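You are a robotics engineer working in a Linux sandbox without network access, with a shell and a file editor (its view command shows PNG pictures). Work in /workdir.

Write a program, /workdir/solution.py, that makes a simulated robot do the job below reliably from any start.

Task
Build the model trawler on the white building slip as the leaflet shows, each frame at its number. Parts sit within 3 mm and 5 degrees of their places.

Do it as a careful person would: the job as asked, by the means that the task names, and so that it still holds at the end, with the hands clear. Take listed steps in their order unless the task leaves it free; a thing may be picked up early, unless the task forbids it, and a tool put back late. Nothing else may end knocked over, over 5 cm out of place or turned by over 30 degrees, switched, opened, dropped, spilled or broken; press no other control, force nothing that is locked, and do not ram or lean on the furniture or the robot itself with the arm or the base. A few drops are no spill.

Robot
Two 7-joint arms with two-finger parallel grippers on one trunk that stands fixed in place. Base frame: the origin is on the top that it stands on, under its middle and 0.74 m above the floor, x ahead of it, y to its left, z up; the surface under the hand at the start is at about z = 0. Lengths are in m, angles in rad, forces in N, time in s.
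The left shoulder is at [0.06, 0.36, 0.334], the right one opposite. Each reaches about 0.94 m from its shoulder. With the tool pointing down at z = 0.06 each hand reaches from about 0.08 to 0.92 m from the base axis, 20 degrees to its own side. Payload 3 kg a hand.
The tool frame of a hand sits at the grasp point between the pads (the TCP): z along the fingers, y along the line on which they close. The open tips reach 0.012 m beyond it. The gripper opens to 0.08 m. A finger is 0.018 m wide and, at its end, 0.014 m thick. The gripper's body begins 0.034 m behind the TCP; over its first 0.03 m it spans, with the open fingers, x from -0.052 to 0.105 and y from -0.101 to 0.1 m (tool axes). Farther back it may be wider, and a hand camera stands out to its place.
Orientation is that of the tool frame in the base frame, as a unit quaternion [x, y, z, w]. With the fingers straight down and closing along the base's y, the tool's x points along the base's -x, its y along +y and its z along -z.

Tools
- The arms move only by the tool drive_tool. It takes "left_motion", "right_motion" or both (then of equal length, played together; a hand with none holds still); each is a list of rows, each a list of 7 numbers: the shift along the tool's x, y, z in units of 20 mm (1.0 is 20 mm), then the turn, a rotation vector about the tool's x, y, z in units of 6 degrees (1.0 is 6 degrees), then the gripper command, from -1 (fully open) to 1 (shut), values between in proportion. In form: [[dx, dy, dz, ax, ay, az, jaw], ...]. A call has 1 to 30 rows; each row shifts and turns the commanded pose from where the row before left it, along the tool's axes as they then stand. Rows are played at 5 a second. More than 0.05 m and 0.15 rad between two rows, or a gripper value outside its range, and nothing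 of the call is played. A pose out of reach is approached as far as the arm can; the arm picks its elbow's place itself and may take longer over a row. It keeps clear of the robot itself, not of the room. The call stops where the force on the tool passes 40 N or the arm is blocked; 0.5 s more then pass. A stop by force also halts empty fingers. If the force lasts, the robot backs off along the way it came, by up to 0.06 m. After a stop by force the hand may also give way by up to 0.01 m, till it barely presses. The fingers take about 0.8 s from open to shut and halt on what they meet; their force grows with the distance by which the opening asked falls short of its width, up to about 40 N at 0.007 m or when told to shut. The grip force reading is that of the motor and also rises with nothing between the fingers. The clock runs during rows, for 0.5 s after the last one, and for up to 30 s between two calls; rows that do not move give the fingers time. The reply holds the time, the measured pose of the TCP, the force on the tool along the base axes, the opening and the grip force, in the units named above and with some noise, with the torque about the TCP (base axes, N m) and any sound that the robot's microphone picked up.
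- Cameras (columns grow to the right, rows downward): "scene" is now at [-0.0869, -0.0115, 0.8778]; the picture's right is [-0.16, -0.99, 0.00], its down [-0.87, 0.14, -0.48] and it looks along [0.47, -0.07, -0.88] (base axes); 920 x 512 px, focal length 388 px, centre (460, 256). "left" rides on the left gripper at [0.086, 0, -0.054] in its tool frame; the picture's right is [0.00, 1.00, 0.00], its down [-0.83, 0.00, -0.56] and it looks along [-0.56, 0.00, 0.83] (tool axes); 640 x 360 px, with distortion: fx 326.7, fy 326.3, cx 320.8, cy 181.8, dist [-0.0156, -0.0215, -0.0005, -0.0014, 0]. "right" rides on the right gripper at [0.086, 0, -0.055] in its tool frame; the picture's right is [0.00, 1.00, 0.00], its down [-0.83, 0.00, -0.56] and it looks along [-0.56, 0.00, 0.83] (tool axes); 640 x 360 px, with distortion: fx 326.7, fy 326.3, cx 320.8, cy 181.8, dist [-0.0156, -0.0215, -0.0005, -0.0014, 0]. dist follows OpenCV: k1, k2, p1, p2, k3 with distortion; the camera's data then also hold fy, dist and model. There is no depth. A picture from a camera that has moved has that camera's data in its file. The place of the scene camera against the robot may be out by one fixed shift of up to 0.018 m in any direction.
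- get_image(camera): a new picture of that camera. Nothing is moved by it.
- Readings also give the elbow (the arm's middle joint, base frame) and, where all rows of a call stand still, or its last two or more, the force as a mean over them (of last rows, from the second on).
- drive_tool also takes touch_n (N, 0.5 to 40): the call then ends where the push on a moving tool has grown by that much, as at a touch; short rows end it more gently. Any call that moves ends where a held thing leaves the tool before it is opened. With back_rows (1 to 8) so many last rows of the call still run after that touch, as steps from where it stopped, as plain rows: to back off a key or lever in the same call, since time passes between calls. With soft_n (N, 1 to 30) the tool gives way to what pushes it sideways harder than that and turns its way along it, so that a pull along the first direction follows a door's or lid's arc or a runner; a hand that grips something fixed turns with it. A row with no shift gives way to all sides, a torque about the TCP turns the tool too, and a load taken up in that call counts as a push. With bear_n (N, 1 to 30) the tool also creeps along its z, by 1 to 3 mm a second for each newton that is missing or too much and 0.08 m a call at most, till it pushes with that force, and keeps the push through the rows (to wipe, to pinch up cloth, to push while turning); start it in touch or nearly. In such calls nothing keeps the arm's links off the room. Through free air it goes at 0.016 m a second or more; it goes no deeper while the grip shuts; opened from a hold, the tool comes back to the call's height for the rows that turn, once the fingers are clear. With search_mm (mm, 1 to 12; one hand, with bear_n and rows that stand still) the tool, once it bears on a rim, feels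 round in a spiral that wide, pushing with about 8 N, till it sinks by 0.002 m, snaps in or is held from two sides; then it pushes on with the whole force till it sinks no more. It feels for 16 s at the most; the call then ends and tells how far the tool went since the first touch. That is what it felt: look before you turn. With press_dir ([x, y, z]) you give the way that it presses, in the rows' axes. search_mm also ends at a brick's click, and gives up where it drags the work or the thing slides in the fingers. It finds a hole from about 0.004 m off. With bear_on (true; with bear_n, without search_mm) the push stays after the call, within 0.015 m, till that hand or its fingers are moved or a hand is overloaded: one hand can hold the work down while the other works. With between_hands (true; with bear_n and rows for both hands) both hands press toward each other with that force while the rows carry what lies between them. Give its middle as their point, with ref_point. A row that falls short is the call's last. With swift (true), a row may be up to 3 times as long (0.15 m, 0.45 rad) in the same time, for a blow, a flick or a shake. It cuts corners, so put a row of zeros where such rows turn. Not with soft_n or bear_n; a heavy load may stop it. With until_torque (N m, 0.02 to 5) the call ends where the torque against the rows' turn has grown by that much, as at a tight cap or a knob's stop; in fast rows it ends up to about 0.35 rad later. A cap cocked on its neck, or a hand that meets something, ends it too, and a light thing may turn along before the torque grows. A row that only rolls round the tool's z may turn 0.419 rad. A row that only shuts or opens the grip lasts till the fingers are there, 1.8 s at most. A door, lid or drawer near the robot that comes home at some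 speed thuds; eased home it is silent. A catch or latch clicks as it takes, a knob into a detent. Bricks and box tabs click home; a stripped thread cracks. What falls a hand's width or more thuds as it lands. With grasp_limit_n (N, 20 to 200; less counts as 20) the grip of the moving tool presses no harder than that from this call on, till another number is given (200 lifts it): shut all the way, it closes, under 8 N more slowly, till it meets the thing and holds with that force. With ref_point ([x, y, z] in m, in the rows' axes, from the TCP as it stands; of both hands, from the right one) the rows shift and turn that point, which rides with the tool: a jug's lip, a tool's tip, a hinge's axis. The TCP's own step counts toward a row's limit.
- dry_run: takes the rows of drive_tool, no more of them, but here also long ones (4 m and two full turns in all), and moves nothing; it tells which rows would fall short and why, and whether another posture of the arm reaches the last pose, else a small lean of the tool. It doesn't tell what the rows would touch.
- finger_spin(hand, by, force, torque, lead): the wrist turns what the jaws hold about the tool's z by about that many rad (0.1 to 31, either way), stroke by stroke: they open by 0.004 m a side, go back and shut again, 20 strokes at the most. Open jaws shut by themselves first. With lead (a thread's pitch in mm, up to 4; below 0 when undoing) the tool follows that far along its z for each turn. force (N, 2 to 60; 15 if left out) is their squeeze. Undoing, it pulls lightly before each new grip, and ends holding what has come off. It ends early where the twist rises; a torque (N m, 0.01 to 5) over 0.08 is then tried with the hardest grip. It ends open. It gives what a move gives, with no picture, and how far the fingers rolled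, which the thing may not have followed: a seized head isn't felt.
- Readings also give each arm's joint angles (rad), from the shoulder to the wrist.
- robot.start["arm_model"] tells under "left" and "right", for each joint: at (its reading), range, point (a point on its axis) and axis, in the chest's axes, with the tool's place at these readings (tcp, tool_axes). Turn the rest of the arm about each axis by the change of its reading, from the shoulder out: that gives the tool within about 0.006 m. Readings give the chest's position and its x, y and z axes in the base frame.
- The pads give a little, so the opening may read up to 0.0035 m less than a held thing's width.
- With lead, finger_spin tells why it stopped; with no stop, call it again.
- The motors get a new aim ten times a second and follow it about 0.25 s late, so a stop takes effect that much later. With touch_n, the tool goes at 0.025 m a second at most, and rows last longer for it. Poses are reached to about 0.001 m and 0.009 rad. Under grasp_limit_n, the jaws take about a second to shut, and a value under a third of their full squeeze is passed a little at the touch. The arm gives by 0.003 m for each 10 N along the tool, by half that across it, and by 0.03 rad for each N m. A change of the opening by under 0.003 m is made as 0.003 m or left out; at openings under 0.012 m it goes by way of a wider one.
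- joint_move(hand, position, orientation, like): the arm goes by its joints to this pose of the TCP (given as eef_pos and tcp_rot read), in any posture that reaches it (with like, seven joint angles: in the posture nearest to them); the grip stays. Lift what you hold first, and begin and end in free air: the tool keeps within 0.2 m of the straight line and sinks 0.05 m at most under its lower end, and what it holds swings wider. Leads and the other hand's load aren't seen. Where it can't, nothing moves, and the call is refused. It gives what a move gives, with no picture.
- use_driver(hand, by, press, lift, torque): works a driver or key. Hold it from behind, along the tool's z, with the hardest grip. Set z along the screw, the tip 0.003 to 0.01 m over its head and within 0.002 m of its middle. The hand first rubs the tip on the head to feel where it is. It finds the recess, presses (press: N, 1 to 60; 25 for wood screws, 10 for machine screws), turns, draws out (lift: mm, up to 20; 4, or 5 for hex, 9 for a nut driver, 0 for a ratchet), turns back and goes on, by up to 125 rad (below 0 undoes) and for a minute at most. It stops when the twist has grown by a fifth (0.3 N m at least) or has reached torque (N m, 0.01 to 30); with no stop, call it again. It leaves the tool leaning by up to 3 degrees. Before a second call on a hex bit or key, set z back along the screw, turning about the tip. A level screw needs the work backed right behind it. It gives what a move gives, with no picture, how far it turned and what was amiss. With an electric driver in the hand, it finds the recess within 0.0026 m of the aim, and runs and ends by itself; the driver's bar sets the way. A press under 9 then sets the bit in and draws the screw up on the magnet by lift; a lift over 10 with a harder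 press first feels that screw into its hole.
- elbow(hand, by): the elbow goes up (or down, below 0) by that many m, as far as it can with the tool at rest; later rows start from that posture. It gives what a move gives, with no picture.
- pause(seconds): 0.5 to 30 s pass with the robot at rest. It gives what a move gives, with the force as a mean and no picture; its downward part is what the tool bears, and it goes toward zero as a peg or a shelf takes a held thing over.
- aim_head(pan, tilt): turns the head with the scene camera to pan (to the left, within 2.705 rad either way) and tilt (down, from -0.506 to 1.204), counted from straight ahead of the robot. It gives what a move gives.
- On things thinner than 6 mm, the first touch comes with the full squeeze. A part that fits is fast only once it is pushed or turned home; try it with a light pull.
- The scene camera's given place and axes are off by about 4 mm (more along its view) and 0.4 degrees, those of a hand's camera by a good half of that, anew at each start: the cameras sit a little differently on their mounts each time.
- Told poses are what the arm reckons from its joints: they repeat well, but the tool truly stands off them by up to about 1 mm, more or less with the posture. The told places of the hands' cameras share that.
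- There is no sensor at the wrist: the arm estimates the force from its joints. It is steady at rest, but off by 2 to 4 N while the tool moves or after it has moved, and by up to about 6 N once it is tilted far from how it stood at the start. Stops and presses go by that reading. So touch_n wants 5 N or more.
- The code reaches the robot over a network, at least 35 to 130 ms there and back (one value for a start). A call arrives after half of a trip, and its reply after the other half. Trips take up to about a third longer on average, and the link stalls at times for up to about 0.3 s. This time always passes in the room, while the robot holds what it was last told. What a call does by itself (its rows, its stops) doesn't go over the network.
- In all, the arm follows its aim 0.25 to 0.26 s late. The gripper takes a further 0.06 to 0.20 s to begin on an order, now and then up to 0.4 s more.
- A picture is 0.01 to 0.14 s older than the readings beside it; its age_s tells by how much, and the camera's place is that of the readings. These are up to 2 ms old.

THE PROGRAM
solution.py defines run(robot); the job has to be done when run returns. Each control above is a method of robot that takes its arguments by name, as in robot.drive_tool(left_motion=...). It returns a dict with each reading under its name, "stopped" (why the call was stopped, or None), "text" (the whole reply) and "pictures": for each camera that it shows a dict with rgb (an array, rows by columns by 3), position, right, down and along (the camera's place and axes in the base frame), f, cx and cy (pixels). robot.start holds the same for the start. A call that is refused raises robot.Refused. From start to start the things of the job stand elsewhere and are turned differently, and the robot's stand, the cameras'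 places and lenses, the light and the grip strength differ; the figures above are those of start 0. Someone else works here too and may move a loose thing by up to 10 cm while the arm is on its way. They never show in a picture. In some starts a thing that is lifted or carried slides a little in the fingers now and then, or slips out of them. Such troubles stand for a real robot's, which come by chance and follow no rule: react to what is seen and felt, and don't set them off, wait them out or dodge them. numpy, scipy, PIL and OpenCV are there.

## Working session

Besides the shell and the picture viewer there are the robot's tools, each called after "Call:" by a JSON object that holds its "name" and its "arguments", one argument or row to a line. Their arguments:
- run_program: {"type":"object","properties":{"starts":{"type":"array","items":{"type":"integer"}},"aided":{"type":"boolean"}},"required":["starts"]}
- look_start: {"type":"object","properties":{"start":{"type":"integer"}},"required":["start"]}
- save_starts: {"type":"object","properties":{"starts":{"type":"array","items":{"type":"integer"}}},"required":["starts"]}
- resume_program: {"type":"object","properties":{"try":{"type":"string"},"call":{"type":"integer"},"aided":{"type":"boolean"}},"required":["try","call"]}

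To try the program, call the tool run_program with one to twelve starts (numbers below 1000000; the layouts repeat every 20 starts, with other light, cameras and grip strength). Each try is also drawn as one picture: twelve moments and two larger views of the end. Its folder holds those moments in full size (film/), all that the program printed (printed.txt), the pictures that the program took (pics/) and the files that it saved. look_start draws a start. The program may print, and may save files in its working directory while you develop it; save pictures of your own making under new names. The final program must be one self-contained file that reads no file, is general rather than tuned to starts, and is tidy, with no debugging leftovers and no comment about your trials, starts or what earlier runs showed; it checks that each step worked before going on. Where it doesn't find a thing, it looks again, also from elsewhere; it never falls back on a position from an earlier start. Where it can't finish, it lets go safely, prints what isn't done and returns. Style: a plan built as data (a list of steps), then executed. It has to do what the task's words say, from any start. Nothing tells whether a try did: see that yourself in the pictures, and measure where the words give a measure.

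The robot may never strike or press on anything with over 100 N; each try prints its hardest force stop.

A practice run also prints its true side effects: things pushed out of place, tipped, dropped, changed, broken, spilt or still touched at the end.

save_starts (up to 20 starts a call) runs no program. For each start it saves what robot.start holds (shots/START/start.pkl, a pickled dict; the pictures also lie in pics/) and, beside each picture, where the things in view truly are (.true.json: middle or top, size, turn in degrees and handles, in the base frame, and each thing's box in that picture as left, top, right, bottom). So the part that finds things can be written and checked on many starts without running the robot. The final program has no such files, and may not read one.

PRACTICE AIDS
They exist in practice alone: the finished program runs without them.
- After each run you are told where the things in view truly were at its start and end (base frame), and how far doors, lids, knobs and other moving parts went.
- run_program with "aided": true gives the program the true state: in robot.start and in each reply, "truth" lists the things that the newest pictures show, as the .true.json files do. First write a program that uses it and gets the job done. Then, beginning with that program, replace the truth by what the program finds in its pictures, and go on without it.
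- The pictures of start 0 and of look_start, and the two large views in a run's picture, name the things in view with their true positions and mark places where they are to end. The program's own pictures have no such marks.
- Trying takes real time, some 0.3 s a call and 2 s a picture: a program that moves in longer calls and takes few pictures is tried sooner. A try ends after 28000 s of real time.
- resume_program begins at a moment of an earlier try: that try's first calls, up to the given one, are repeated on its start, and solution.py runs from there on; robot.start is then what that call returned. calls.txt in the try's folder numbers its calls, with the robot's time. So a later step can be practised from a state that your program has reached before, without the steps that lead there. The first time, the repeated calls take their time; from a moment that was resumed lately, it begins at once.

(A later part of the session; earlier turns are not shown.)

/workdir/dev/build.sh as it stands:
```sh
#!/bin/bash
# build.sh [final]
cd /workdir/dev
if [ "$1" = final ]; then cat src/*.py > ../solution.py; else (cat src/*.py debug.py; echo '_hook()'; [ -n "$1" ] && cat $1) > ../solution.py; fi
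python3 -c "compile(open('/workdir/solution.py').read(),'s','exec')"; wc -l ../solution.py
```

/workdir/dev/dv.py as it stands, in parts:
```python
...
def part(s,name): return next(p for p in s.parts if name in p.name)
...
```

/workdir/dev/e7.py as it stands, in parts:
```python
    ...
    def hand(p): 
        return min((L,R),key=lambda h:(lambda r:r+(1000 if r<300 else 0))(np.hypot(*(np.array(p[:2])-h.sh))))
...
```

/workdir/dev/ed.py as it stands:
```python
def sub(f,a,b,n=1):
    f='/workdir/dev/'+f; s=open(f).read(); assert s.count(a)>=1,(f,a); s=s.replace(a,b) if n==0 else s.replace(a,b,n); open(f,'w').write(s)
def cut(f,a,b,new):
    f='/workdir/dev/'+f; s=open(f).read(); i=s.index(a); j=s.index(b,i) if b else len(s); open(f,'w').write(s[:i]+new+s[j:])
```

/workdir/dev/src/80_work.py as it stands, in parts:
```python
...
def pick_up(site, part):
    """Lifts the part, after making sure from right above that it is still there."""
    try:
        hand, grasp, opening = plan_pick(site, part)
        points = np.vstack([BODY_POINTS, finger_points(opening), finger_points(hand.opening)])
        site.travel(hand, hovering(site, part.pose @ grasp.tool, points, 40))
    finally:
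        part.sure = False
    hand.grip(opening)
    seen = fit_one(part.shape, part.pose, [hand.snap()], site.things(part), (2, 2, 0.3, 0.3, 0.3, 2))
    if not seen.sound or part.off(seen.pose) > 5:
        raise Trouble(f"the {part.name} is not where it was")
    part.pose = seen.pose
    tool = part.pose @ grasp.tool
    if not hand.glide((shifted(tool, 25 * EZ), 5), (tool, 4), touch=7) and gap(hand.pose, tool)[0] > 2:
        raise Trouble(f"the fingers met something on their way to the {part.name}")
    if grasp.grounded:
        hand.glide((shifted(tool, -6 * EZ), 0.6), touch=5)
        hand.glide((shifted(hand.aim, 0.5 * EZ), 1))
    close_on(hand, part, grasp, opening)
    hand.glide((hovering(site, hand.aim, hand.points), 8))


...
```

```bash
cd /workdir/dev && cat src/20_vision.py src/30_search.py; cat dv.py
```

```text
# ------------------------------------------------------------------ vision

NEAR = 8.0  # nothing nearer to the lens is drawn


def clipped(corners):
    """The part of a polygon (camera axes) that lies beyond NEAR."""
    kept = []
    for a, b in zip(corners, np.roll(corners, -1, 0)):
        if a[2] >= NEAR:
            kept.append(a)
        if (a[2] >= NEAR) != (b[2] >= NEAR):
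            kept.append(a + (b - a) * (NEAR - a[2]) / (b[2] - a[2]))
    return np.array(kept)


class Camera:
    """What is learnt about one hand camera: its true place on its mount and its colour cast."""

    def __init__(self):
        self.offset = np.eye(4)
        self.casts = []

    @property
    def cast(self):
        return np.median(self.casts[:6], axis=0)


class Lens:
    """A pinhole camera that can draw things."""

    def __init__(self, place, focal, centre, size):
        self.told, self.fingers = place, []
        self.focal, self.centre, self.size = np.array(focal), np.array(centre), np.array(size)

    @property
    def pose(self):
        return self.told

    def pixels(self, points):
        """Picture places of points in camera axes."""
        return points[..., :2] / np.maximum(points[..., 2:], 1e-3) * self.focal + self.centre

    def inside(self, px, margin=0):
        return ((px >= margin) & (px <= self.size - 1 - margin)).all(-1)

    def shows(self, shape, T):
        return self.inside(self.pixels(apply(inv(self.pose) @ T, shape.outline))).mean() > 0.15

    def index(self, px):
        px = np.clip(np.rint(px), 0, self.size - 1).astype(np.intp)
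        return px[..., 1], px[..., 0]

    def render(self, things, under=None):
        """Inverse depth, paint and face number of each pixel, drawn over an earlier rendering if one is given."""
        if under is None:
            shape = tuple(self.size[::-1])
            under = np.zeros(shape, np.float32), np.full(shape, UNKNOWN, np.int8), np.zeros(shape, np.int32)
            things = self.fingers + list(things)
        nearness, paints, faces = (layer.copy() for layer in under)
        number = faces.max()
        for thing in things:
            T = inv(self.pose) @ thing.pose
            corners, starts, normals = thing.shape.table[:3]
            corners, normals = apply(T, corners), normals @ T[:3, :3].T
            offsets = (corners[starts[:-1]] * normals).sum(1)
            for i in np.flatnonzero(offsets < -1e-3):
                polygon = corners[starts[i]:starts[i + 1]]
                if polygon[:, 2].min() < NEAR:
                    polygon = clipped(polygon)
                    if len(polygon) < 3:
                        continue
                px = self.pixels(polygon)
                low = np.maximum(np.floor(px.min(0)), 0).astype(int)
                high = np.minimum(np.ceil(px.max(0)) + 1, self.size).astype(int)
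                if (high <= low).any():
                    continue
                mask = np.zeros(tuple((high - low)[::-1]), np.uint8)
                cv2.fillPoly(mask, [np.rint((px - low) * 16).astype(np.int32)], 1, shift=4)
                slope = normals[i] / offsets[i]
                x, y = ((np.arange(low[k], high[k]) - self.centre[k]) / self.focal[k] * slope[k] for k in (0, 1))
                near = np.clip(y[:, None] + x + slope[2], 1 / polygon[:, 2].max(), 1 / polygon[:, 2].min())
                window = np.s_[low[1]:high[1], low[0]:high[0]]
                front = (mask > 0) & (near > nearness[window])
                nearness[window][front] = near[front]
                paints[window][front] = thing.shape.faces[i][2]
                faces[window][front] = number + 1 + i
            number += len(normals)
        return nearness, paints, faces


class View(Lens):
    """One undistorted picture from a hand camera."""

    def __init__(self, picture, camera, hand_pose, opening):
        axes = Rotation.from_matrix(np.array([picture[k] for k in ("right", "down", "along")], float).T)
        rgb = np.asarray(picture["rgb"], np.float32)
        super().__init__(pose(np.array(picture["position"]) * 1000, axes.as_matrix()),
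                         (picture["f"], picture.get("fy", picture["f"])), (picture["cx"], picture["cy"]),
                         rgb.shape[1::-1])
        self.camera, self.hand_pose = camera, hand_pose
        K = np.array([[self.focal[0], 0, self.centre[0]], [0, self.focal[1], self.centre[1]], [0, 0, 1]])
        maps = cv2.initUndistortRectifyMap(K, np.array(picture.get("dist", [0] * 5), float), None, K,
                                           tuple(self.size), cv2.CV_32FC1)
        self.rgb = np.clip(cv2.remap(rgb, *maps, cv2.INTER_CUBIC, borderMode=cv2.BORDER_REPLICATE), 0, 255)
        self.fingers = fingers_at(hand_pose, opening)
        tint = self._tint()[::3, ::3].reshape(-1, 3)
        grey = tint[np.abs(tint[:, :2]).max(1) < 0.22]
        if len(grey) > 100:
            camera.casts.append(np.median(grey[grey[:, 2] >= np.median(grey[:, 2]), :2], axis=0))

    def _tint(self):
        logs = np.log(cv2.GaussianBlur(self.rgb, (0, 0), 0.7) + 4)
        return np.dstack([logs[..., 0] - logs[..., 1], logs[..., 2] - logs[..., 1], logs.mean(2)])

    @property
    def pose(self):
        return self.told @ self.camera.offset

    @cached_property
    def tint(self):
        """Tints without the colour cast; brightness against white, judged by the lightest pixels or the mat."""
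        tint = self._tint() - np.float32([*self.camera.cast, 0])
        mat = tint[..., 2][np.abs(tint[..., :2] - np.mean(PAINTS["mat"][:2], 0)).max(2) < 0.05]
        tint[..., 2] -= max(np.percentile(tint[..., 2], 97), np.percentile(mat, 75) + 0.6 if len(mat) > 5000 else 0)
        return tint

    @cached_property
    def misfit(self):
        """For each paint, how much worse than the best paint it fits each pixel; last, an unknown paint."""
        a, b, light = self.tint.transpose(2, 0, 1).copy()
        costs = []
        for (a0, b0), (a1, b1), radius, dark, bright in PAINTS.values():
            da, db = a1 - a0, b1 - b0
            share = np.clip(((a - a0) * da + (b - b0) * db) / (da * da + db * db), 0, 1)
            off = ((a - a0 - share * da) ** 2 + (b - b0 - share * db) ** 2) / radius ** 2
            costs.append(3 * np.log1p((off + ((light - np.clip(light, dark, bright)) / 0.15) ** 2) / 4))
        costs = np.array(costs)
        costs -= costs.min(0)
        return np.concatenate([costs, np.full_like(costs[:1], 1.0)]).astype(np.float16)

    def edge_points(self, thing, layers):
        """Points on the thing's visible edges (camera axes), their picture normals and the paints on both sides."""
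        T = inv(self.pose) @ thing.pose
        corners, starts, normals, ends, sides, sharp = thing.shape.table
        facing = ((apply(T, corners[starts[:-1]]) * (normals @ T[:3, :3].T)).sum(1) < 0)[sides]
        ends = apply(T, ends[(facing[:, 0] != facing[:, 1]) | (facing[:, 0] & sharp)])
        length = np.linalg.norm(ends[:, 1] - ends[:, 0], axis=1)
        counts = np.ceil(length * self.focal[0] / np.maximum(ends[..., 2].min(1), 40) / 2).astype(int)
        edge = np.repeat(np.arange(len(ends)), counts)
        share = (np.arange(len(edge)) - np.repeat(np.cumsum(counts) - counts, counts) + 0.5) / counts[edge]
        along = (ends[:, 1] - ends[:, 0])[edge]
        points = ends[edge, 0] + share[:, None] * along
        px = self.pixels(points)
        step = self.pixels(points + along / counts[edge, None] * 0.01) - px
        travelled = np.cumsum(np.minimum(np.linalg.norm(step, axis=1) * 100, 4)) // 4
        across = unit(step)[:, ::-1] * (1, -1)
        nearness, paints, faces = layers
        a, b = self.index(px - 1.6 * across), self.index(px + 1.6 * across)
        behind = 1 / np.maximum(np.minimum.reduce([nearness[a], nearness[b], nearness[self.index(px)]]), 1e-6)
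        hidden = points[:, 2] > 1 / np.maximum(nearness[self.index(px)], 1e-6) + 10
        keep = (np.diff(travelled, prepend=-1) > 0) & (points[:, 2] > NEAR) & self.inside(px, 3)
        keep &= (faces[a] != faces[b]) & (points[:, 2] < behind + 1.0) & ~hidden
        return points[keep], across[keep], paints[a][keep], paints[b][keep]

    def profiles(self, px, across, paint_a, paint_b, reach):
        """Across each edge point, in half pixels: the picture's slope and how much it looks like that edge."""
        steps = np.arange(-2 * reach - 4, 2 * reach + 5) / 2
        line = px[:, None] + steps[:, None] * across[:, None]
        beside = across[:, None, ::-1] * (1, -1)
        rgb = sum(cv2.remap(self.rgb, *np.float32(line + k * beside).transpose(2, 0, 1), cv2.INTER_LINEAR,
                            borderMode=cv2.BORDER_REPLICATE) for k in (-1.2, 0, 1.2)) / 3
        opponent = rgb @ np.float32([[0.2, 1, 0], [0.2, -1, -1], [0.2, 0, 1]])
        slope = np.linalg.norm(gaussian_filter1d(opponent, 1.4, axis=1, order=1), axis=2)
        contrast = slope / (gaussian_filter1d(rgb.mean(2), 4, axis=1) + 25)
        ridge = slope / (maximum_filter1d(slope, 7, axis=1) + 1e-6)
        index = self.index(line)
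        like_a, like_b = (np.exp(-0.5 * self.misfit[(paint[:, None], *index)].astype(np.float32))
                          for paint in (paint_a, paint_b))

        def gate(like, like_other, paint, other, side):
            here, there = (np.s_[:, :-8], np.s_[:, 8:])[::side]
            known = (paint != UNKNOWN)[:, None]
            open_side = 1 - 0.6 * like_other[here] * (other != UNKNOWN)[:, None]
            return 0.15 + 0.85 * np.where(known, like[here], open_side)

        gates = gate(like_a, like_b, paint_a, paint_b, 1) * gate(like_b, like_a, paint_b, paint_a, -1)
        score = (contrast ** 2 / (contrast ** 2 + 0.012 ** 2) * ridge ** 4)[:, 4:-4] * gates
        return slope[:, 4:-4], score * self.inside(line[:, 4:-4], 1)

    def jacobian(self, points, across, frame):
        """Pixels that edge points move across their edges per mm and degree of a nudge in the given frame."""
        F = inv(self.pose) @ frame
        lens = across * self.focal / points[:, 2:]
        push = np.c_[lens, -(lens * points[:, :2]).sum(1) / points[:, 2]]
        return np.c_[push @ F[:3, :3], np.radians(np.cross(points - F[:3, 3], push) @ F[:3, :3])]


def best_shift(J, slope, score, start, spread):
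    """The parameters, with a prior around zero, that lay the edge points best on the edges in their profiles.

    The profiles were taken at `start`. Also returns the share of the points that found an edge,
    in which those count more that tell more about the parameters.
    """
    count, width = score.shape
    reach, rows = (width - 1) / 4, np.arange(count)
    J, start = J * spread, start / spread
    weight = min(1.0, 40 / count)

    def cell(x):
        return np.clip(np.rint(((x - start) @ J.T + reach) * 2), 0, width - 1).astype(np.intp)

    crowd = start[None]
    for blur in (reach / 2, reach / 3, reach / 5, 0.9, 0.6):
        merit = np.log(0.1 + gaussian_filter1d(maximum_filter1d(score, 1 + 2 * int(blur), axis=1), blur, axis=1))
        merit[:, [0, -1]] = np.log(0.1)
        stride = np.linalg.cholesky(np.linalg.inv(np.eye(len(start)) + J.T @ J / count / blur ** 2))
        crowd = np.vstack([crowd, crowd[RNG.integers(len(crowd), size=700)]
                           + RNG.normal(size=(700, len(start))) @ stride.T * RNG.uniform(0.2, 1, (700, 1))])
        total = weight * merit[rows, cell(crowd)].sum(1) - (crowd ** 2).sum(1) / 2
        crowd = crowd[np.argsort(-total)[:12]]
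    x = crowd[0]
    peaks = np.pad((slope[:, 1:-1] >= slope[:, :-2]) & (slope[:, 1:-1] > slope[:, 2:]), ((0, 0), (1, 1)))
    places = np.arange(width) / 2 - reach
    for blur in (1.0, 0.8, 0.6, 0.6, 0.6):
        expected = J @ (x - start)
        pull = score * peaks / (1 + ((places - expected[:, None]) / blur) ** 2) ** 2
        k = np.clip(pull.argmax(1), 1, width - 2)
        before, top, after = slope[rows, k - 1], slope[rows, k], slope[rows, k + 1]
        found = places[k] + np.clip((after - before) / (4 * (2 * top - before - after) + 1e-9), -0.3, 0.3)
        w = pull[rows, k] * weight / 0.5 ** 2
        information = np.eye(len(x)) + J.T @ (J * w[:, None])
        x = np.linalg.solve(information, J.T @ (w * (found + J @ start)))
    support = np.minimum(1, 2.5 * score[rows, k]) * peaks[rows, k] * (np.abs(found - J @ (x - start)) < 1.2)
    leverage = (J @ np.linalg.inv(np.eye(len(x)) + J.T @ J) * J).sum(1)
    return x * spread, float(np.average(support, weights=leverage + leverage.mean() / 2))


@dataclass
class Fit:
    pose: np.ndarray
    change: np.ndarray = field(default_factory=lambda: np.zeros(6))
    support: float = 0.0    # share of the expected edges that the pictures show
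    match: float = 0.0      # how well the pixels have the expected paints, 0 to 1
    points: int = 0
    square: bool = False    # it was taken to lie flat in one of its rests

    @property
    def merit(self):
        return (self.support + 0.06 * self.square) * math.sqrt(self.match)

    @property
    def sound(self):
        return self.support > 0.42 and self.match > 0.48 and self.points >= 30


def edge_evidence(view, things, under, reach):
    """Edge points of the things in one view with their normals and profiles; None if too few show."""
    layers = view.render(things, under)
    points, across, a, b = (np.concatenate(x) for x in zip(*(view.edge_points(t, layers) for t in things)))
    if len(points) < 6:
        return None
    pick = RNG.permutation(len(points))[:700]
    points, across = points[pick], across[pick]
    return (points, across, *view.profiles(view.pixels(points), across, a[pick], b[pick], reach))


def paint_match(views, unders, things):
    """How well the things' paints show where they should: the mean over the paints, the worst counted twice."""
    sums = np.zeros((2, UNKNOWN + 1))
    for view, under in zip(views, unders):
        _, paints, faces = view.render(things, under)
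        rows, columns = np.nonzero(faces > under[2].max())
        paint = paints[rows, columns]
        around = view.index(np.c_[columns, rows] + np.array([[(0, 0)], [(1, 0)], [(-1, 0)], [(0, 1)], [(0, -1)]]))
        like = np.exp(-0.5 * view.misfit[(paint, *around)].astype(np.float32).min(0))
        sums += [np.bincount(paint, w, UNKNOWN + 1) for w in (like, None)]
    shown = sums[1, :UNKNOWN] >= 25
    if not shown.any():
        return 0.0
    shares = sums[0, :UNKNOWN][shown] / sums[1, :UNKNOWN][shown]
    return float(np.r_[shares, shares.min()].mean())


def fit(things, views, scene, frame, spread, reaches=(12, 5, 3)):
    """Moves the things as one body, by a nudge of `frame` within `spread`, onto their edges in the views.

    The scene holds what else is known to stand there. The result's pose is that of the moved frame.
    """
    spread = np.maximum(np.asarray(spread, float), 1e-3)
    unders = [view.render(scene) for view in views]
    x, result = np.zeros(6), Fit(frame)

    def moved():
        return [Thing(t.shape, frame @ nudge(x) @ inv(frame) @ t.pose) for t in things]
< truncated lines 296-356 >
...sharp = np.minimum(gains, np.maximum(1.3 - misfit / 3, -1))

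    def blur(self, px):
        self.gains = np.array([cv2.GaussianBlur((g + cv2.dilate(g, np.ones((1 + 2 * round(px),) * 2))) / 2, (0, 0), px)
                               for g in self.sharp])
        return self

    def score(self, guesses):
        points, normals, _, weights = self.shape.dabs
        T = np.float32(inv(self.view.pose) @ guesses)
        x, y, z = (T[:, k, :3] @ np.float32(points.T) + T[:, k, 3:] for k in range(3))
        facing = -(np.einsum("ni,nij->nj", T[:, :3, 3], T[:, :3, :3]) @ np.float32(normals.T)
                   + np.float32((points * normals).sum(1))) / np.sqrt(x * x + y * y + z * z)
        z = np.maximum(z, NEAR)
        (fx, fy), (cx, cy), (width, height) = self.view.focal.tolist(), self.view.centre.tolist(), self.view.size
        column, row = (x / z * fx + cx + 0.5).astype(np.int32), (y / z * fy + cy + 0.5).astype(np.int32)
        shown = (facing > 0) & (column > 0) & (column < width) & (row > 0) & (row < height)
        cell = (row * width + column) * shown
        shown &= self.nearness.ravel()[cell] * (z - 4) < 1
        return (self.gains.ravel()[cell + self.layer * width * height] * facing * shown) @ weights

    def guesses(self, count, rests, floors):
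        """Poses that put a point of the shape on a pixel of its paint."""
        points, normals, _, _ = self.shape.dabs
        eye = self.view.pose[:3, 3]
        found = []
        for layer, gain in enumerate(self.sharp):
            blobs = cv2.connectedComponents(np.uint8(gain > 0.4))[1]
            rows, columns = np.nonzero(blobs)
            if len(rows) < 4:
                continue
            sizes = np.bincount(blobs[rows, columns])[blobs[rows, columns]]
            chances = np.minimum(sizes / 30, np.sqrt(30 / sizes))
            n = 2 * count // len(self.sharp)
            pick = RNG.choice(len(rows), n, p=chances / chances.sum())
            rays = np.c_[(np.c_[columns[pick], rows[pick]] - self.view.centre) / self.view.focal, np.ones(n)]
            rays = rays @ self.view.pose[:3, :3].T
            tilts = RNG.normal(size=(n, 3)) * 14 * (RNG.random((n, 1)) < (0.3 if len(rests) > 1 else 0))
            R = from_rotvec(tilts) @ from_rotvec(RNG.uniform(0, 360, (n, 1)) * EZ) @ RNG.choice(rests, n)
            dab = RNG.choice(np.flatnonzero(self.layer == layer), n)
            anchors = np.einsum("nij,nj->ni", R, points[dab])
            heights = RNG.choice(floors, n) + anchors[:, 2] - (R[:, 2] @ self.shape.table[0].T).min(1)
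            places = eye + rays * ((heights - eye[2]) / np.minimum(rays[:, 2], -0.05))[:, None] - anchors
            found.append(poses(places, R)[np.einsum("nij,nj,ni->n", R, normals[dab], rays) < 0])
        return found


def apart(shape, A, B):
    """How far the shape's points lie from one pose (or many) to another, at most."""
    points = np.c_[shape.dabs[0][::9], np.ones(20)]
    return np.linalg.norm((A - B) @ points.T, axis=-2).max(-1)


def distinct(shape, guesses, scores, count, spacing):
    """The best guesses that lie apart from one another."""
    order, kept = np.argsort(-scores)[:1500], []
    while len(order) and len(kept) < count:
        kept.append(order[0])
        order = order[apart(shape, guesses[order], guesses[order[0]]) > spacing]
    return guesses[kept], scores[kept]


def varied(shape, guesses, count, stride, level):
    """For each guess, itself and random neighbours about `stride` away; most of them stay level."""
    base = np.repeat(guesses, count, 0)
    n = len(base)
    step = RNG.normal(size=(n, 6)) * RNG.uniform(0.2, 1.2, (n, 1)) * stride * (RNG.random((n, 6)) < 0.6)
    step[::count] = 0
    extents = np.ptp(shape.outline, axis=0) / 2
    R = base[:, :3, :3]
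    shift = np.einsum("nij,nj->ni", R, step[:, :3] * np.sqrt(np.maximum(extents / 25, 1)))
    turn = np.einsum("nij,nj->ni", R, np.degrees(step[:, 3:]) / np.maximum(np.sqrt(extents @ extents - extents ** 2), 12))
    flat = RNG.random(n) < (1 if level else 0.5)
    shift[flat, 2], turn[flat, :2] = 0, 0
    turned = from_rotvec(turn) @ R
    return poses(base[:, :3, 3] + shift + (R - turned) @ shape.middle, turned)


def search(shape, views, scene, rests, floors, allowed, hints):
    """Likely poses of the shape with their scores, the best first.

    It lies in one of the `rests`, turned any way, with its lowest point at one of the heights `floors`.
    """
    evidence = [Evidence(view, shape, scene) for view in views]
    seeds = [g for e in evidence for g in e.guesses(9000 // len(views), rests, floors)]
    guesses = np.concatenate(seeds + [np.reshape(hints, (-1, 4, 4))])
    guesses = guesses[allowed(guesses)]
    if not len(guesses):
        return []

    def score(guesses):
        sunk = np.maximum(min(floors) - 3 - (guesses[:, 2, :3] @ shape.dabs[0][::4].T).min(1) - guesses[:, 2, 3], 0)
        return sum(e.score(guesses) for e in evidence) - 0.02 * sunk - 9.0 * ~allowed(guesses)

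    quarter_turns = [pose(shape.middle, rot(EZ, a)) @ pose(-shape.middle) for a in (90, 180, 270)]
    for blur, count, stride in ((2.5, 48, 5), (1.5, 16, 3), (0.7, 8, 1.5)):
        for e in evidence:
            e.blur(blur)
        guesses, scores = distinct(shape, guesses, score(guesses), count, 2 * stride + 3)
        guesses = np.concatenate([guesses, guesses[0] @ quarter_turns])
        for _ in range(6):
            brood = varied(shape, guesses, 900 // len(guesses), stride, len(rests) == 1).reshape(len(guesses), -1, 4, 4)
            scores = score(brood.reshape(-1, 4, 4)).reshape(brood.shape[:2])
            guesses, scores = brood[np.arange(len(brood)), scores.argmax(1)], scores.max(1)
    return list(zip(*distinct(shape, guesses, scores, 5, 6)))


def fit_one(shape, start, views, scene, spread, reaches=(12, 5, 3), axes=np.eye(3)):
    """Fits one shape by a nudge about its middle, along the given axes."""
    frame = pose(apply(start, shape.middle), axes)
    result = fit([Thing(shape, start)], views, scene, frame, spread, reaches)
    result.pose = result.pose @ inv(frame) @ start
    return result


def settled(shape, T, rests, floors):
    """The pose laid square in the nearest rest, and on the nearest floor if that is close."""
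    up = max((T[:3, :3] @ rest[2] for rest in rests), key=lambda v: v[2])
    T = turned(T, turn_onto(up, EZ), apply(T, shape.middle))
    drop = min(apply(T, shape.outline)[:, 2].min() - np.array(floors), key=abs)
    return shifted(T, -drop * EZ) if abs(drop) < 7 else T


def anywhere(guesses):
    return np.ones(len(guesses), bool)


def identify(shape, views, scene, rests, floors, allowed=anywhere, hints=()):
    """Fits of the shape to its likely places in the views, the best first."""
    guesses = search(shape, views, scene, rests, floors, allowed, hints)
    slack = max(3.0, shape.radius / 30)
    ranked = []
    for guess, score in guesses:
        if score < 0.4 * guesses[0][1] or score <= 0:
            break
        near = [v for v in views if v.shows(shape, guess)]
        best = fit_one(shape, settled(shape, guess, rests, floors), near, scene, (slack, slack, 0.4, 0.3, 0.3, 4))
        best.square = True
        if len(rests) > 1:
            free = fit_one(shape, guess, near, scene, (slack, slack, 3, 5, 5, 5))
            leans = free.pose[2, :3] @ best.pose[2, :3] < math.cos(math.radians(3))
            if free.merit > best.merit and (leans or not best.sound):
                best = free
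        ranked.append((best.merit * math.sqrt(score), best))
    return [best for _, best in sorted(ranked, key=lambda entry: -entry[0])]


"""dev helpers: load the sources, recorded pictures, overlays"""
import glob,pickle,time,os,sys
for f in sorted(glob.glob('/workdir/dev/src/*.py')): exec(compile(open(f).read(),f,'exec'))
from PIL import Image,ImageDraw
from scipy.spatial import cKDTree
np.set_printoptions(precision=2,suppress=True,linewidth=170)
RUNS='/workdir/runs/'
class Run:
    def __init__(s,name,cams=None):
        s.name=name; s.files=sorted(glob.glob(RUNS+name+'/[0-9]*.pkl')); s.cams=cams or {'left':Camera(),'right':Camera()}; s.cache={}
    def find(s,pat): return [i for i,f in enumerate(s.files) if pat in os.path.basename(f)]
    def view(s,i):
        if isinstance(i,str): i=s.find(i)[0]
        if i not in s.cache:
            a=pickle.load(open(s.files[i],'rb')); h=list(a['pictures'])[0]; st=a['state']
            if 'png' in a['pictures'][h]: a['pictures'][h]['rgb']=cv2.imdecode(a['pictures'][h]['png'],1)
            v=View(a['pictures'][h],s.cams[h],pose(np.array(st[h+'_eef_pos'])*1000,Rotation.from_quat(st[h+'_tcp_rot']).as_matrix()),st[h+'_width']*1000)
            v.name=os.path.basename(s.files[i])[:-4]; v.hand=h; v.truth=a.get('truth',[]); v.state=st; v.site=a.get('site'); v.call=a.get('call'); s.cache[i]=v
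        return s.cache[i]
def overlay(v,things,scene=(),scale=3,crop=True,pad=25,gamma=0.7,size=None):
    L=v.render(list(scene)+list(things)); pts=np.concatenate([v.pixels(v.edge_points(t,L)[0]) for t in things])
    lo,hi=np.array([0,0]),v.size
    if crop is True and len(pts): lo=np.maximum(pts.min(0)-pad,0).astype(int); hi=np.minimum(pts.max(0)+pad,v.size).astype(int)
    elif crop is not True and crop: lo,hi=np.array(crop[:2]),np.array(crop[2:])
    if size: scale=min(size[0]/(hi-lo)[0],size[1]/(hi-lo)[1])
    im=((v.rgb[lo[1]:hi[1],lo[0]:hi[0]]/255)**gamma*255).astype(np.uint8)
    I=Image.fromarray(im).resize(tuple(((hi-lo)*scale).astype(int)),Image.BICUBIC); d=ImageDraw.Draw(I)
    for x,y in (pts-lo+0.5)*scale: d.ellipse([x-0.9,y-0.9,x+0.9,y+0.9],fill=(255,0,255))
    I=I.rotate(180); ImageDraw.Draw(I).text((2,2),getattr(v,'name',''),fill=(255,255,0)); return I
def stack(ims,out='/workdir/dev/a.png',cols=2):
    rows=[ims[i:i+cols] for i in range(0,len(ims),cols)]
    W=Image.new('RGB',(max(sum(i.width for i in r) for r in rows),sum(max(i.height for i in r) for r in rows))); y=0
    for r in rows:
        x=0
        for i in r: W.paste(i,(x,y)); x+=i.width
        y+=max(i.height for i in r)
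    W.save(out)
BOAT=rot(EZ,-90)
YCS={'start0':0,'start1':0,'start2':100,'start3':100,'start5':100,'start7':100,'start9':100,'start13':-100,'start15':-50}
def calib(r,say=False):
    yc=r.yc=YCS[r.name.split('_')[1]]; r.slip={}; f='/workdir/dev/cal_'+r.name+'.pk'
    for h in r.cams:
        vs=[r.view(i) for i in (r.find(h+'_over')+r.find(h+'_cal'))[:8]]
        if os.path.exists(f) and not say: r.cams[h].offset,r.slip[h]=pickle.load(open(f,'rb'))[h]; continue
        t=time.time(); r.slip[h],s=calibrate(r.cams[h],vs,Thing(slip_shape(),pose((357,yc,26),BOAT)),[])
        o=r.cams[h].offset; print(r.name,h,o[:3,3],np.radians(rotvec(o[:3,:3]))*1000,'slip',r.slip[h][:3,3],rotvec(r.slip[h][:3,:3]@BOAT.T),round(s,2),r.cams[h].cast,round(time.time()-t,1))
    pickle.dump({h:(r.cams[h].offset,r.slip[h]) for h in r.cams},open(f,'wb'))
    r.cache.clear(); return r

def nominal(S):
    """parts at their start places, from the slip pose S"""
    def at(x,y,z,yaw=-90): return S@inv(pose((357.35,0,26),BOAT))@pose((357.35+x,y,z),rot(EZ,yaw))
    P={'slip':Thing(slip_shape(),S),'keel':Thing(keel_shape(),at(-88,0,70))}
    for k,(x,y) in {1:(0,260),2:(-60,-280),3:(120,260),4:(60,-280),5:(-60,260),6:(0,-280),7:(60,260)}.items(): P['f%d'%k]=Thing(frame_shape(k-1),at(x,y,60,0))
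    P['s0']=Thing(stringer_shape(),at(-140,-145,20)); P['s1']=Thing(stringer_shape(),at(-140,125,20))
    P['aft']=Thing(aft_deck_shape(),at(118,73.8,10)); P['fore']=Thing(fore_deck_shape(),at(118,-79.7,10)); P['mast']=Thing(mast_shape(),at(130,-325,72))
    return P
def others(P,*n): return [t for k,t in P.items() if k not in n]
def edge_cost(v,things,under):
    L=v.render(things,under)
    p,a,pa,pb=(np.concatenate(x) for x in zip(*(v.edge_points(t,L) for t in things)))
    if len(p)<3: return np.zeros(0)
    sl,sc=v.profiles(v.pixels(p),a,pa,pb,4)
    pk=np.pad((sl[:,1:-1]>=sl[:,:-2])&(sl[:,1:-1]>sl[:,2:]),((0,0),(1,1))); pl=np.arange(sl.shape[1])/2-4
    k=np.clip((sc*pk/(1+(pl/1.5)**2)).argmax(1),1,len(pl)-2); r=np.arange(len(k))
    f=pl[k]+np.clip((sl[r,k+1]-sl[r,k-1])/(4*(2*sl[r,k]-sl[r,k-1]-sl[r,k+1])+1e-9),-.3,.3)
    return np.minimum(1,3*sc[r,k])*pk[r,k]/(1+(f/1.0)**2)
def tune(make,x,cases,steps=(1,0.5,0.25),spread=(1.5,1.5,0.3,0.2,0.2,1.5),free=None):
    """cases: [pose, views, scene]"""
    x=dict(x); U=[[v.render(c[2]) for v in c[1]] for c in cases]
    def val(x):
        s=make(**x); return np.concatenate([edge_cost(v,[Thing(s,c[0])],u) for c,us in zip(cases,U) for v,u in zip(c[1],us)]).mean()
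    for st in steps:
        if spread:
            for c in cases: c[0]=fit([Thing(make(**x),c[0])],c[1],c[2],c[0],spread,(5,3)).pose
        b=val(x)
        for k in free or x:
            for d in (st,-st):
                ok=False
                while True:
                    y=dict(x); y[k]+=d; c=val(y)
                    if c>b+2e-4: x,b,ok=y,c,True
                    else: break
                if ok: break
        print(round(b,3),x)
    return x
ALL=['004_start0','006_start3','007_start1','009_start2','009_start5','009_start7','009_start9','009_start13','009_start15']
def stands(P):
    return {'st_'+k:Thing({'k':KEEL_STAND,'f':FRAME_STAND,'s':STRINGER_STAND,'m':MAST_STAND}[k[0]],t.pose) for k,t in P.items() if k not in('slip','aft','fore','wh')}
import json
def true_wh(n):
    t=[t for c in('scene','right','left') for t in json.load(open(f'/workdir/shots/{n%20}/pics/000_{c}.true.json'))['things'] if 'wheelhouse' in t['name']]
    return t[0] if t else None
def say(T): return f"{T[:3,3].round(1)} yaw {math.degrees(math.atan2(T[1,0],T[0,0])):.1f} tilt {math.degrees(math.acos(min(1,T[2,2]))):.1f}"
def err(shape,A,B): return cKDTree(apply(A,shape.table[0])).query(apply(B,shape.table[0]))[0].max()
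class _Rob:
    def __init__(s,n): s.start=pickle.load(open(f'/workdir/shots/{n%20}/start.pkl','rb'))
def restore(s,d):
    for t,T in zip((s.board,s.leaflet,s.slip),d['poses']): t.pose=T
    s.hull=d['hull']; s.stands=[Thing(s.parts[i].stand,T) for i,T in d['stands']]
    for p,v in zip(s.parts,d['parts']): vars(p).update(v)
    for h,v in zip(s.hands,d['hands']):
        h.camera.offset,h.camera.casts,h.aim,h.asked,h.held,h.width=v['offset'],list(v['casts']),v['aim'],v['asked'],v['held'],v['width']; h.load=None if v['load'] is None else s.parts[v['load']]
_SITE={}
def at(run,*ns):
    """site as it was at the last of the pictures, and their views"""
    n=int(run.split('start')[1])
    if n not in _SITE: _SITE[n]=Site(_Rob(n))
    s=_SITE[n]; r=Run(run); a=pickle.load(open(r.files[ns[-1]],'rb')); restore(s,a['site']); s.hands[0].rig.readings=a['state']
    r.cams={h.name:h.camera for h in s.hands}
    return s,[r.view(i) for i in ns]
def part(s,name): return next(p for p in s.parts if name in p.name)
def raw(v): 
    I=Image.fromarray(((v.rgb/255)**0.8*255).astype(np.uint8)).rotate(180); ImageDraw.Draw(I).text((2,2),v.name,fill=(255,255,0)); return I
```

```bash
cd /workdir/dev && python3 - <<'E'
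from ed import *
sub('src/80_work.py','''    part.pose = seen.pose
    tool = part.pose @ grasp.tool
    if not hand.glide''','''    part.pose = seen.pose
    tool = part.pose @ grasp.tool
    grasp.cost += 0.5   # should the part have to be picked up again, other grasps get their turn
    if not hand.glide''')
E
./build.sh drop.py
```

```text
2234 ../solution.py
```

Call:
{"name": "run_program", "arguments": {
  "starts": [40,41,42,43,44,45,46,47],
  "aided": true
}}

```text
start 40: the program ran to its end; ended at 260 s after 130 calls; force stops 3, the hardest at 54 N; side effects: none; picture: runs/016_start40/film.png
truly, at the start (base frame, m): plywood keel middle [0.269, -0.017, 0.044], turned -90.0 degrees; hull frame middle [0.357, 0.26, 0.042], turned 0.0 degrees; hull frame middle [0.297, -0.28, 0.038], turned 0.0 degrees; hull frame middle [0.477, 0.26, 0.036], turned 0.0 degrees; hull frame middle [0.417, -0.28, 0.036], turned 0.0 degrees; hull frame middle [0.297, 0.26, 0.036], turned 0.0 degrees; hull frame middle [0.357, -0.28, 0.036], turned 0.0 degrees; hull frame middle [0.417, 0.26, 0.037], turned 0.0 degrees; brown stringer middle [0.217, 0.125, 0.02], turned -90.0 degrees; brown stringer middle [0.217, -0.145, 0.02], turned -90.0 degrees; aft deck middle [0.475, 0.09, 0.031], turned -90.0 degrees; fore deck middle [0.475, -0.109, 0.02], turned -90.0 degrees; trawler wheelhouse middle [0.555, -0.274, 0.025], turned 135.0 degrees; trawler mast middle [0.487, -0.325, 0.055], turned -90.0 degrees; leaflet middle [0.644, -0.002, 0.133], turned -89.0 degrees; building slip middle [0.357, 0.0, 0.023], turned -90.0 degrees
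truly, at the end (base frame, m): plywood keel middle [0.258, -0.024, 0.024], turned -90.0 degrees; hull frame middle [0.311, 0.254, 0.042], turned 0.0 degrees; hull frame middle [0.251, -0.286, 0.038], turned 0.0 degrees; hull frame middle [0.431, 0.254, 0.036], turned 0.0 degrees; hull frame middle [0.371, -0.286, 0.036], turned 0.0 degrees; hull frame middle [0.251, 0.254, 0.036], turned 0.0 degrees; hull frame middle [0.311, -0.286, 0.036], turned 0.0 degrees; hull frame middle [0.371, 0.254, 0.037], turned 0.0 degrees; brown stringer middle [0.172, 0.119, 0.02], turned -90.0 degrees; brown stringer middle [0.172, -0.151, 0.02], turned -90.0 degrees; aft deck middle [0.43, 0.084, 0.031], turned -90.0 degrees; fore deck middle [0.43, -0.116, 0.02], turned -90.0 degrees; trawler wheelhouse middle [0.548, -0.269, 0.019], turned 130.0 degrees; trawler mast middle [0.437, -0.334, 0.055], turned -102.0 degrees
Not done: seat the keel; seat the frame 1; seat the frame 2; seat the frame 3; seat the fr

start 41: the program ran to its end; ended at 320 s after 170 calls; force stops 0; side effects: none; picture: runs/016_start41/film.png
truly, at the start (base frame, m): plywood keel middle [0.269, -0.017, 0.044], turned -90.0 degrees; hull frame middle [0.357, 0.26, 0.042], turned 0.0 degrees; hull frame middle [0.297, -0.28, 0.038], turned 0.0 degrees; hull frame middle [0.477, 0.26, 0.036], turned 0.0 degrees; hull frame middle [0.417, -0.28, 0.036], turned 0.0 degrees; hull frame middle [0.297, 0.26, 0.036], turned 0.0 degrees; hull frame middle [0.357, -0.28, 0.036], turned 0.0 degrees; hull frame middle [0.417, 0.26, 0.037], turned 0.0 degrees; brown stringer middle [0.217, 0.125, 0.02], turned -90.0 degrees; brown stringer middle [0.217, -0.145, 0.02], turned -90.0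 degrees; aft deck middle [0.475, 0.09, 0.031], turned -90.0 degrees; fore deck middle [0.475, -0.109, 0.02], turned -90.0 degrees; trawler wheelhouse middle [0.502, -0.277, 0.029], turned -130.0 degrees; trawler mast middle [0.487, -0.325, 0.055], turned -90.0 degrees; leaflet middle [0.642, -0.01, 0.133], turned -90.0 degrees; building slip middle [0.357, 0.0, 0.023], turned -90.0 degrees
truly, at the end (base frame, m): plywood keel middle [0.319, -0.018, 0.022], turned -90.0 degrees; hull frame middle [0.358, 0.26, 0.042], turned 0.0 degrees; hull frame middle [0.299, -0.28, 0.038], turned 0.0 degrees; hull frame middle [0.478, 0.26, 0.036], turned 0.0 degrees; hull frame middle [0.419, -0.28, 0.036], turned 0.0 degrees; hull frame middle [0.298, 0.26, 0.036], turned 0.0 degrees; hull frame middle [0.359, -0.28, 0.036], turned 0.0 degrees; hull frame middle [0.418, 0.26, 0.037], turned 0.0 degrees; brown stringer middle [0.218, 0.125, 0.02], turned -90.0 degrees; brown stringer middle [0.219, -0.145, 0.02], turned -90.0 degrees; aft deck middle [0.481, 0.093, 0.031], turned -86.0 degrees; fore deck middle [0.483, -0.11, 0.02], turned -95.0 degrees; trawler wheelhouse middle [0.504, -0.276, 0.029], turned -130.0 degrees; trawler mast middle [0.489, -0.324, 0.055], turned -90.0 degrees
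Not done: seat the keel; seat the frame 1; seat the frame 2; seat the frame 3; seat the fr

start 42: the program ran to its end; ended at 1930 s after 1079 calls; force stops 0; side effects: none; picture: runs/016_start42/film.png
truly, at the start (base frame, m): plywood keel middle [0.269, 0.082, 0.044], turned -90.0 degrees; hull frame middle [0.357, 0.36, 0.042], turned 0.0 degrees; hull frame middle [0.297, -0.18, 0.038], turned 0.0 degrees; hull frame middle [0.477, 0.36, 0.036], turned 0.0 degrees; hull frame middle [0.417, -0.18, 0.036], turned 0.0 degrees; hull frame middle [0.297, 0.36, 0.036], turned 0.0 degrees; hull frame middle [0.357, -0.18, 0.036], turned 0.0 degrees; hull frame middle [0.417, 0.36, 0.037], turned 0.0 degrees; brown stringer middle [0.217, 0.225, 0.02], turned -90.0 degrees; brown stringer middle [0.217, -0.045, 0.02], turned -90.0 degrees; aft deck middle [0.475, 0.19, 0.031], turned -90.0 degrees; fore deck middle [0.475, -0.009, 0.02], turned -90.0 degrees; trawler wheelhouse middle [0.519, -0.308, 0.025], turned 71.0 degrees; trawler mast middle [0.487, -0.225, 0.055], turned -90.0 degrees; leaflet middle [0.642, 0.09, 0.133], turned -90.0 degrees; building slip middle [0.357, 0.1, 0.023], turned -90.0 degrees
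truly, at the end (base frame, m): plywood keel middle [0.355, 0.083, 0.06], turned -90.0 degrees; hull frame middle [0.354, 0.21, 0.068], turned 90.0 degrees; hull frame middle [0.355, 0.17, 0.064], turned 89.0 degrees; hull frame middle [0.563, 0.258, 0.042], turned 0.0 degrees; hull frame middle [0.441, 0.012, 0.015], turned -160.0 degrees; hull frame middle [0.355, 0.05, 0.062], turned 87.0 degrees; hull frame middle [0.354, 0.01, 0.062], turned -90.0 degrees; hull frame middle [0.389, 0.081, 0.028], turned 179.0 degrees; brown stringer middle [0.217, 0.244, 0.02], turned -90.0 degrees; brown stringer middle [0.217, -0.045, 0.02], turned -90.0 degrees; aft deck middle [0.475, 0.19, 0.031], turned -90.0 degrees; fore deck middle [0.494, -0.005, 0.02], turned -83.0 degrees; trawler wheelhouse middle [0.518, -0.31, 0.025], turned 72.0 degrees; trawler mast middle [0.487, -0.225, 0.055], turned -90.0 degrees
Not done: seat the frame 3; seat the frame 7; seat the frame 4; seat the port stringer; se

start 43: the program ran to its end; ended at 810 s after 448 calls; force stops 0; side effects: none; picture: runs/016_start43/film.png
truly, at the start (base frame, m): plywood keel middle [0.269, 0.082, 0.044], turned -90.0 degrees; hull frame middle [0.357, 0.36, 0.042], turned 0.0 degrees; hull frame middle [0.297, -0.18, 0.038], turned 0.0 degrees; hull frame middle [0.477, 0.36, 0.036], turned 0.0 degrees; hull frame middle [0.417, -0.18, 0.036], turned 0.0 degrees; hull frame middle [0.297, 0.36, 0.036], turned 0.0 degrees; hull frame middle [0.357, -0.18, 0.036], turned 0.0 degrees; hull frame middle [0.417, 0.36, 0.037], turned 0.0 degrees; brown stringer middle [0.217, 0.225, 0.02], turned -90.0 degrees; brown stringer middle [0.217, -0.045, 0.02], turned -90.0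 degrees; aft deck middle [0.475, 0.19, 0.031], turned -90.0 degrees; fore deck middle [0.475, -0.009, 0.02], turned -90.0 degrees; trawler wheelhouse middle [0.401, -0.327, 0.02], turned 95.0 degrees; trawler mast middle [0.487, -0.225, 0.055], turned -90.0 degrees; leaflet middle [0.644, 0.105, 0.133], turned -90.0 degrees; building slip middle [0.357, 0.1, 0.023], turned -90.0 degrees
truly, at the end (base frame, m): plywood keel middle [0.359, 0.083, 0.059], turned -90.0 degrees; hull frame middle [0.36, 0.21, 0.068], turned 90.0 degrees; hull frame middle [0.36, 0.17, 0.064], turned 90.0 degrees; hull frame middle [0.359, 0.13, 0.062], turned -90.0 degrees; hull frame middle [0.359, 0.09, 0.062], turned 90.0 degrees; hull frame middle [0.359, 0.05, 0.062], turned 92.0 degrees; hull frame middle [0.359, 0.01, 0.062], turned 90.0 degrees; hull frame middle [0.359, -0.03, 0.063], turned -90.0 degrees; brown stringer middle [0.216, 0.225, 0.02], turned -90.0 degrees; brown stringer middle [0.382, 0.111, 0.079], turned -90.0 degrees; aft deck middle [0.363, 0.167, 0.107], turned -90.0 degrees; fore deck middle [0.442, -0.003, 0.043], turned -96.0 degrees; trawler wheelhouse middle [0.401, -0.327, 0.02], turned 95.0 degrees; trawler mast middle [0.487, -0.225, 0.055], turned -90.0 degrees
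Not done: seat the starboard stringer; seat the fore deck; seat the wheelhouse; seat the m

start 44: the program ran to its end; ended at 1505 s after 868 calls; force stops 1, the hardest at 145 N; side effects: none; picture: runs/016_start44/film.png
truly, at the start (base frame, m): plywood keel middle [0.269, 0.082, 0.044], turned -90.0 degrees; hull frame middle [0.357, 0.36, 0.042], turned 0.0 degrees; hull frame middle [0.297, -0.18, 0.038], turned 0.0 degrees; hull frame middle [0.477, 0.36, 0.036], turned 0.0 degrees; hull frame middle [0.417, -0.18, 0.036], turned 0.0 degrees; hull frame middle [0.297, 0.36, 0.036], turned 0.0 degrees; hull frame middle [0.357, -0.18, 0.036], turned 0.0 degrees; hull frame middle [0.417, 0.36, 0.037], turned 0.0 degrees; brown stringer middle [0.217, 0.225, 0.02], turned -90.0 degrees; aft deck middle [0.475, 0.19, 0.031], turned -90.0 degrees; fore deck middle [0.475, -0.009, 0.02], turned -90.0 degrees; trawler wheelhouse middle [0.38, -0.303, 0.026], turned 115.0 degrees; trawler mast middle [0.487, -0.225, 0.055], turned -90.0 degrees; leaflet middle [0.642, 0.09, 0.133], turned -90.0 degrees; building slip middle [0.357, 0.1, 0.023], turned -90.0 degrees; trawler kit board middle [0.357, 0.09, 0.025], turned -90.0 degrees
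truly, at the end (base frame, m): plywood keel middle [0.359, 0.082, 0.06], turned -90.0 degrees; hull frame middle [0.359, 0.209, 0.068], turned -91.0 degrees; hull frame middle [0.359, 0.17, 0.064], turned 84.0 degrees; hull frame middle [0.429, 0.184, 0.015], turned 3.0 degrees; hull frame middle [0.36, 0.089, 0.062], turned 90.0 degrees; hull frame middle [0.36, 0.049, 0.062], turned 90.0 degrees; hull frame middle [0.36, 0.009, 0.062], turned 90.0 degrees; hull frame middle [0.36, -0.031, 0.063], turned -90.0 degrees; brown stringer middle [0.381, 0.112, 0.08], turned -89.0 degrees; brown stringer middle [0.283, 0.041, 0.015], turned -90.0 degrees; aft deck middle [0.475, 0.19, 0.031], turned -90.0 degrees; fore deck middle [0.475, -0.009, 0.02], turned -90.0 degrees; trawler wheelhouse middle [0.38, -0.304, 0.026], turned 114.0 degrees; trawler mast middle [0.488, -0.225, 0.055], turned -90.0 degrees
Not done: seat the frame 3; seat the starboard stringer; seat the aft deck; seat the fore

start 45: the program ran to its end; ended at 759 s after 427 calls; force stops 0; side effects: trawler frame4 is still touched; picture: runs/016_start45/film.png
truly, at the start (base frame, m): plywood keel middle [0.269, 0.082, 0.044], turned -90.0 degrees; hull frame middle [0.357, 0.36, 0.042], turned 0.0 degrees; hull frame middle [0.297, -0.18, 0.038], turned 0.0 degrees; hull frame middle [0.477, 0.36, 0.036], turned 0.0 degrees; hull frame middle [0.417, -0.18, 0.036], turned 0.0 degrees; hull frame middle [0.297, 0.36, 0.036], turned 0.0 degrees; hull frame middle [0.357, -0.18, 0.036], turned 0.0 degrees; hull frame middle [0.417, 0.36, 0.037], turned 0.0 degrees; brown stringer middle [0.217, 0.225, 0.02], turned -90.0 degrees; brown stringer middle [0.217, -0.045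, 0.02], turned -90.0 degrees; aft deck middle [0.475, 0.19, 0.031], turned -90.0 degrees; fore deck middle [0.475, -0.009, 0.02], turned -90.0 degrees; trawler wheelhouse middle [0.371, -0.287, 0.029], turned 54.0 degrees; trawler mast middle [0.487, -0.225, 0.055], turned -90.0 degrees; leaflet middle [0.644, 0.02, 0.133], turned -90.0 degrees
truly, at the end (base frame, m): plywood keel middle [0.357, 0.083, 0.06], turned -90.0 degrees; hull frame middle [0.379, 0.315, 0.012], turned -115.0 degrees; hull frame middle [0.357, 0.17, 0.064], turned -90.0 degrees; hull frame middle [0.357, 0.131, 0.062], turned -90.0 degrees; hull frame middle [0.377, -0.003, 0.276], turned -1.0 degrees; hull frame middle [0.297, 0.36, 0.036], turned 0.0 degrees; hull frame middle [0.417, 0.36, 0.037], turned 0.0 degrees; brown stringer middle [0.216, 0.226, 0.02], turned -90.0 degrees; brown stringer middle [0.215, -0.049, 0.022], turned -89.0 degrees; aft deck middle [0.475, 0.19, 0.031], turned -90.0 degrees; fore deck middle [0.475, -0.009, 0.02], turned -90.0 degrees; trawler wheelhouse middle [0.371, -0.287, 0.029], turned 54.0 degrees; building slip middle [0.357, 0.1, 0.023], turned -90.0 degrees; trawler kit board middle [0.357, 0.09, 0.025], turned -90.0 degrees; leaflet middle [0.644, 0.02, 0.133], turned -90.0 degrees
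Not done: seat the frame 4; seat the frame 5; seat the frame 6; seat the frame 7; seat the

start 46: the program ran to its end; ended at 382 s after 200 calls; force stops 0; side effects: trawler frame3 is still touched; picture: runs/016_start46/film.png
truly, at the start (base frame, m): plywood keel middle [0.269, 0.082, 0.044], turned -90.0 degrees; hull frame middle [0.357, 0.36, 0.042], turned 0.0 degrees; hull frame middle [0.297, -0.18, 0.038], turned 0.0 degrees; hull frame middle [0.477, 0.36, 0.036], turned 0.0 degrees; hull frame middle [0.417, -0.18, 0.036], turned 0.0 degrees; hull frame middle [0.297, 0.36, 0.036], turned 0.0 degrees; hull frame middle [0.357, -0.18, 0.036], turned 0.0 degrees; hull frame middle [0.417, 0.36, 0.037], turned 0.0 degrees; brown stringer middle [0.217, 0.225, 0.02], turned -90.0 degrees; brown stringer middle [0.217, -0.045, 0.02], turned -90.0 degrees; aft deck middle [0.475, 0.19, 0.031], turned -90.0 degrees; fore deck middle [0.475, -0.009, 0.02], turned -90.0 degrees; trawler wheelhouse middle [0.466, -0.309, 0.025], turned 140.0 degrees; trawler mast middle [0.487, -0.225, 0.055], turned -90.0 degrees; leaflet middle [0.642, 0.09, 0.133], turned -90.0 degrees; building slip middle [0.357, 0.1, 0.023], turned -90.0 degrees
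truly, at the end (base frame, m): plywood keel middle [0.356, 0.086, 0.099], turned -90.0 degrees; hull frame middle [0.355, 0.203, 0.153], turned -80.0 degrees; hull frame middle [0.356, 0.167, 0.134], turned 82.0 degrees; hull frame middle [0.41, 0.19, 0.123], turned 21.0 degrees; hull frame middle [0.418, -0.18, 0.036], turned 0.0 degrees; hull frame middle [0.297, 0.36, 0.036], turned 0.0 degrees; hull frame middle [0.358, -0.18, 0.036], turned 0.0 degrees; hull frame middle [0.417, 0.36, 0.037], turned 0.0 degrees; brown stringer middle [0.218, 0.225, 0.02], turned -90.0 degrees; brown stringer middle [0.243, -0.043, 0.015], turned -85.0 degrees; aft deck middle [0.477, 0.19, 0.031], turned -90.0 degrees; fore deck middle [0.476, -0.009, 0.02], turned -90.0 degrees; trawler wheelhouse middle [0.467, -0.309, 0.025], turned 139.0 degrees; trawler mast middle [0.488, -0.225, 0.055], turned -90.0 degrees; building slip middle [0.358, 0.1, 0.023], turned -90.0 degrees; trawler kit board middle [0.358, 0.09, 0.025], turned -90.0 degrees
Not done: seat the frame 3; seat the frame 4; seat the frame 5; seat the frame 6; seat the

start 47: the program ran to its end; ended at 231 s after 121 calls; force stops 0; side effects: none; picture: runs/016_start47/film.png
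truly, at the start (base frame, m): plywood keel middle [0.269, 0.082, 0.044], turned -90.0 degrees; hull frame middle [0.357, 0.36, 0.042], turned 0.0 degrees; hull frame middle [0.297, -0.18, 0.038], turned 0.0 degrees; hull frame middle [0.477, 0.36, 0.036], turned 0.0 degrees; hull frame middle [0.417, -0.18, 0.036], turned 0.0 degrees; hull frame middle [0.297, 0.36, 0.036], turned 0.0 degrees; hull frame middle [0.357, -0.18, 0.036], turned 0.0 degrees; hull frame middle [0.417, 0.36, 0.037], turned 0.0 degrees; brown stringer middle [0.217, 0.225, 0.02], turned -90.0 degrees; brown stringer middle [0.217, -0.045, 0.02], turned -90.0 degrees; aft deck middle [0.475, 0.19, 0.031], turned -90.0 degrees; fore deck middle [0.475, -0.009, 0.02], turned -90.0 degrees; trawler wheelhouse middle [0.474, -0.275, 0.029], turned 158.0 degrees; trawler mast middle [0.487, -0.225, 0.055], turned -90.0 degrees; leaflet middle [0.642, 0.09, 0.133], turned -90.0 degrees; building slip middle [0.357, 0.1, 0.023], turned -90.0 degrees
truly, at the end (base frame, m): plywood keel middle [0.36, 0.083, 0.028], turned -88.0 degrees; hull frame middle [0.357, 0.36, 0.042], turned 0.0 degrees; hull frame middle [0.297, -0.18, 0.038], turned 0.0 degrees; hull frame middle [0.477, 0.36, 0.036], turned 0.0 degrees; hull frame middle [0.417, -0.18, 0.036], turned 0.0 degrees; hull frame middle [0.297, 0.36, 0.036], turned 0.0 degrees; hull frame middle [0.357, -0.18, 0.036], turned 0.0 degrees; hull frame middle [0.417, 0.36, 0.037], turned 0.0 degrees; brown stringer middle [0.217, 0.225, 0.02], turned -90.0 degrees; brown stringer middle [0.217, -0.045, 0.02], turned -90.0 degrees; aft deck middle [0.492, 0.192, 0.034], turned -84.0 degrees; fore deck middle [0.494, -0.009, 0.023], turned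 -95.0 degrees; trawler wheelhouse middle [0.474, -0.275, 0.029], turned 158.0 degrees; trawler mast middle [0.487, -0.225, 0.055], turned -90.0 degrees
Not done: seat the keel; seat the frame 1; seat the frame 2; seat the frame 3; seat the fr
```

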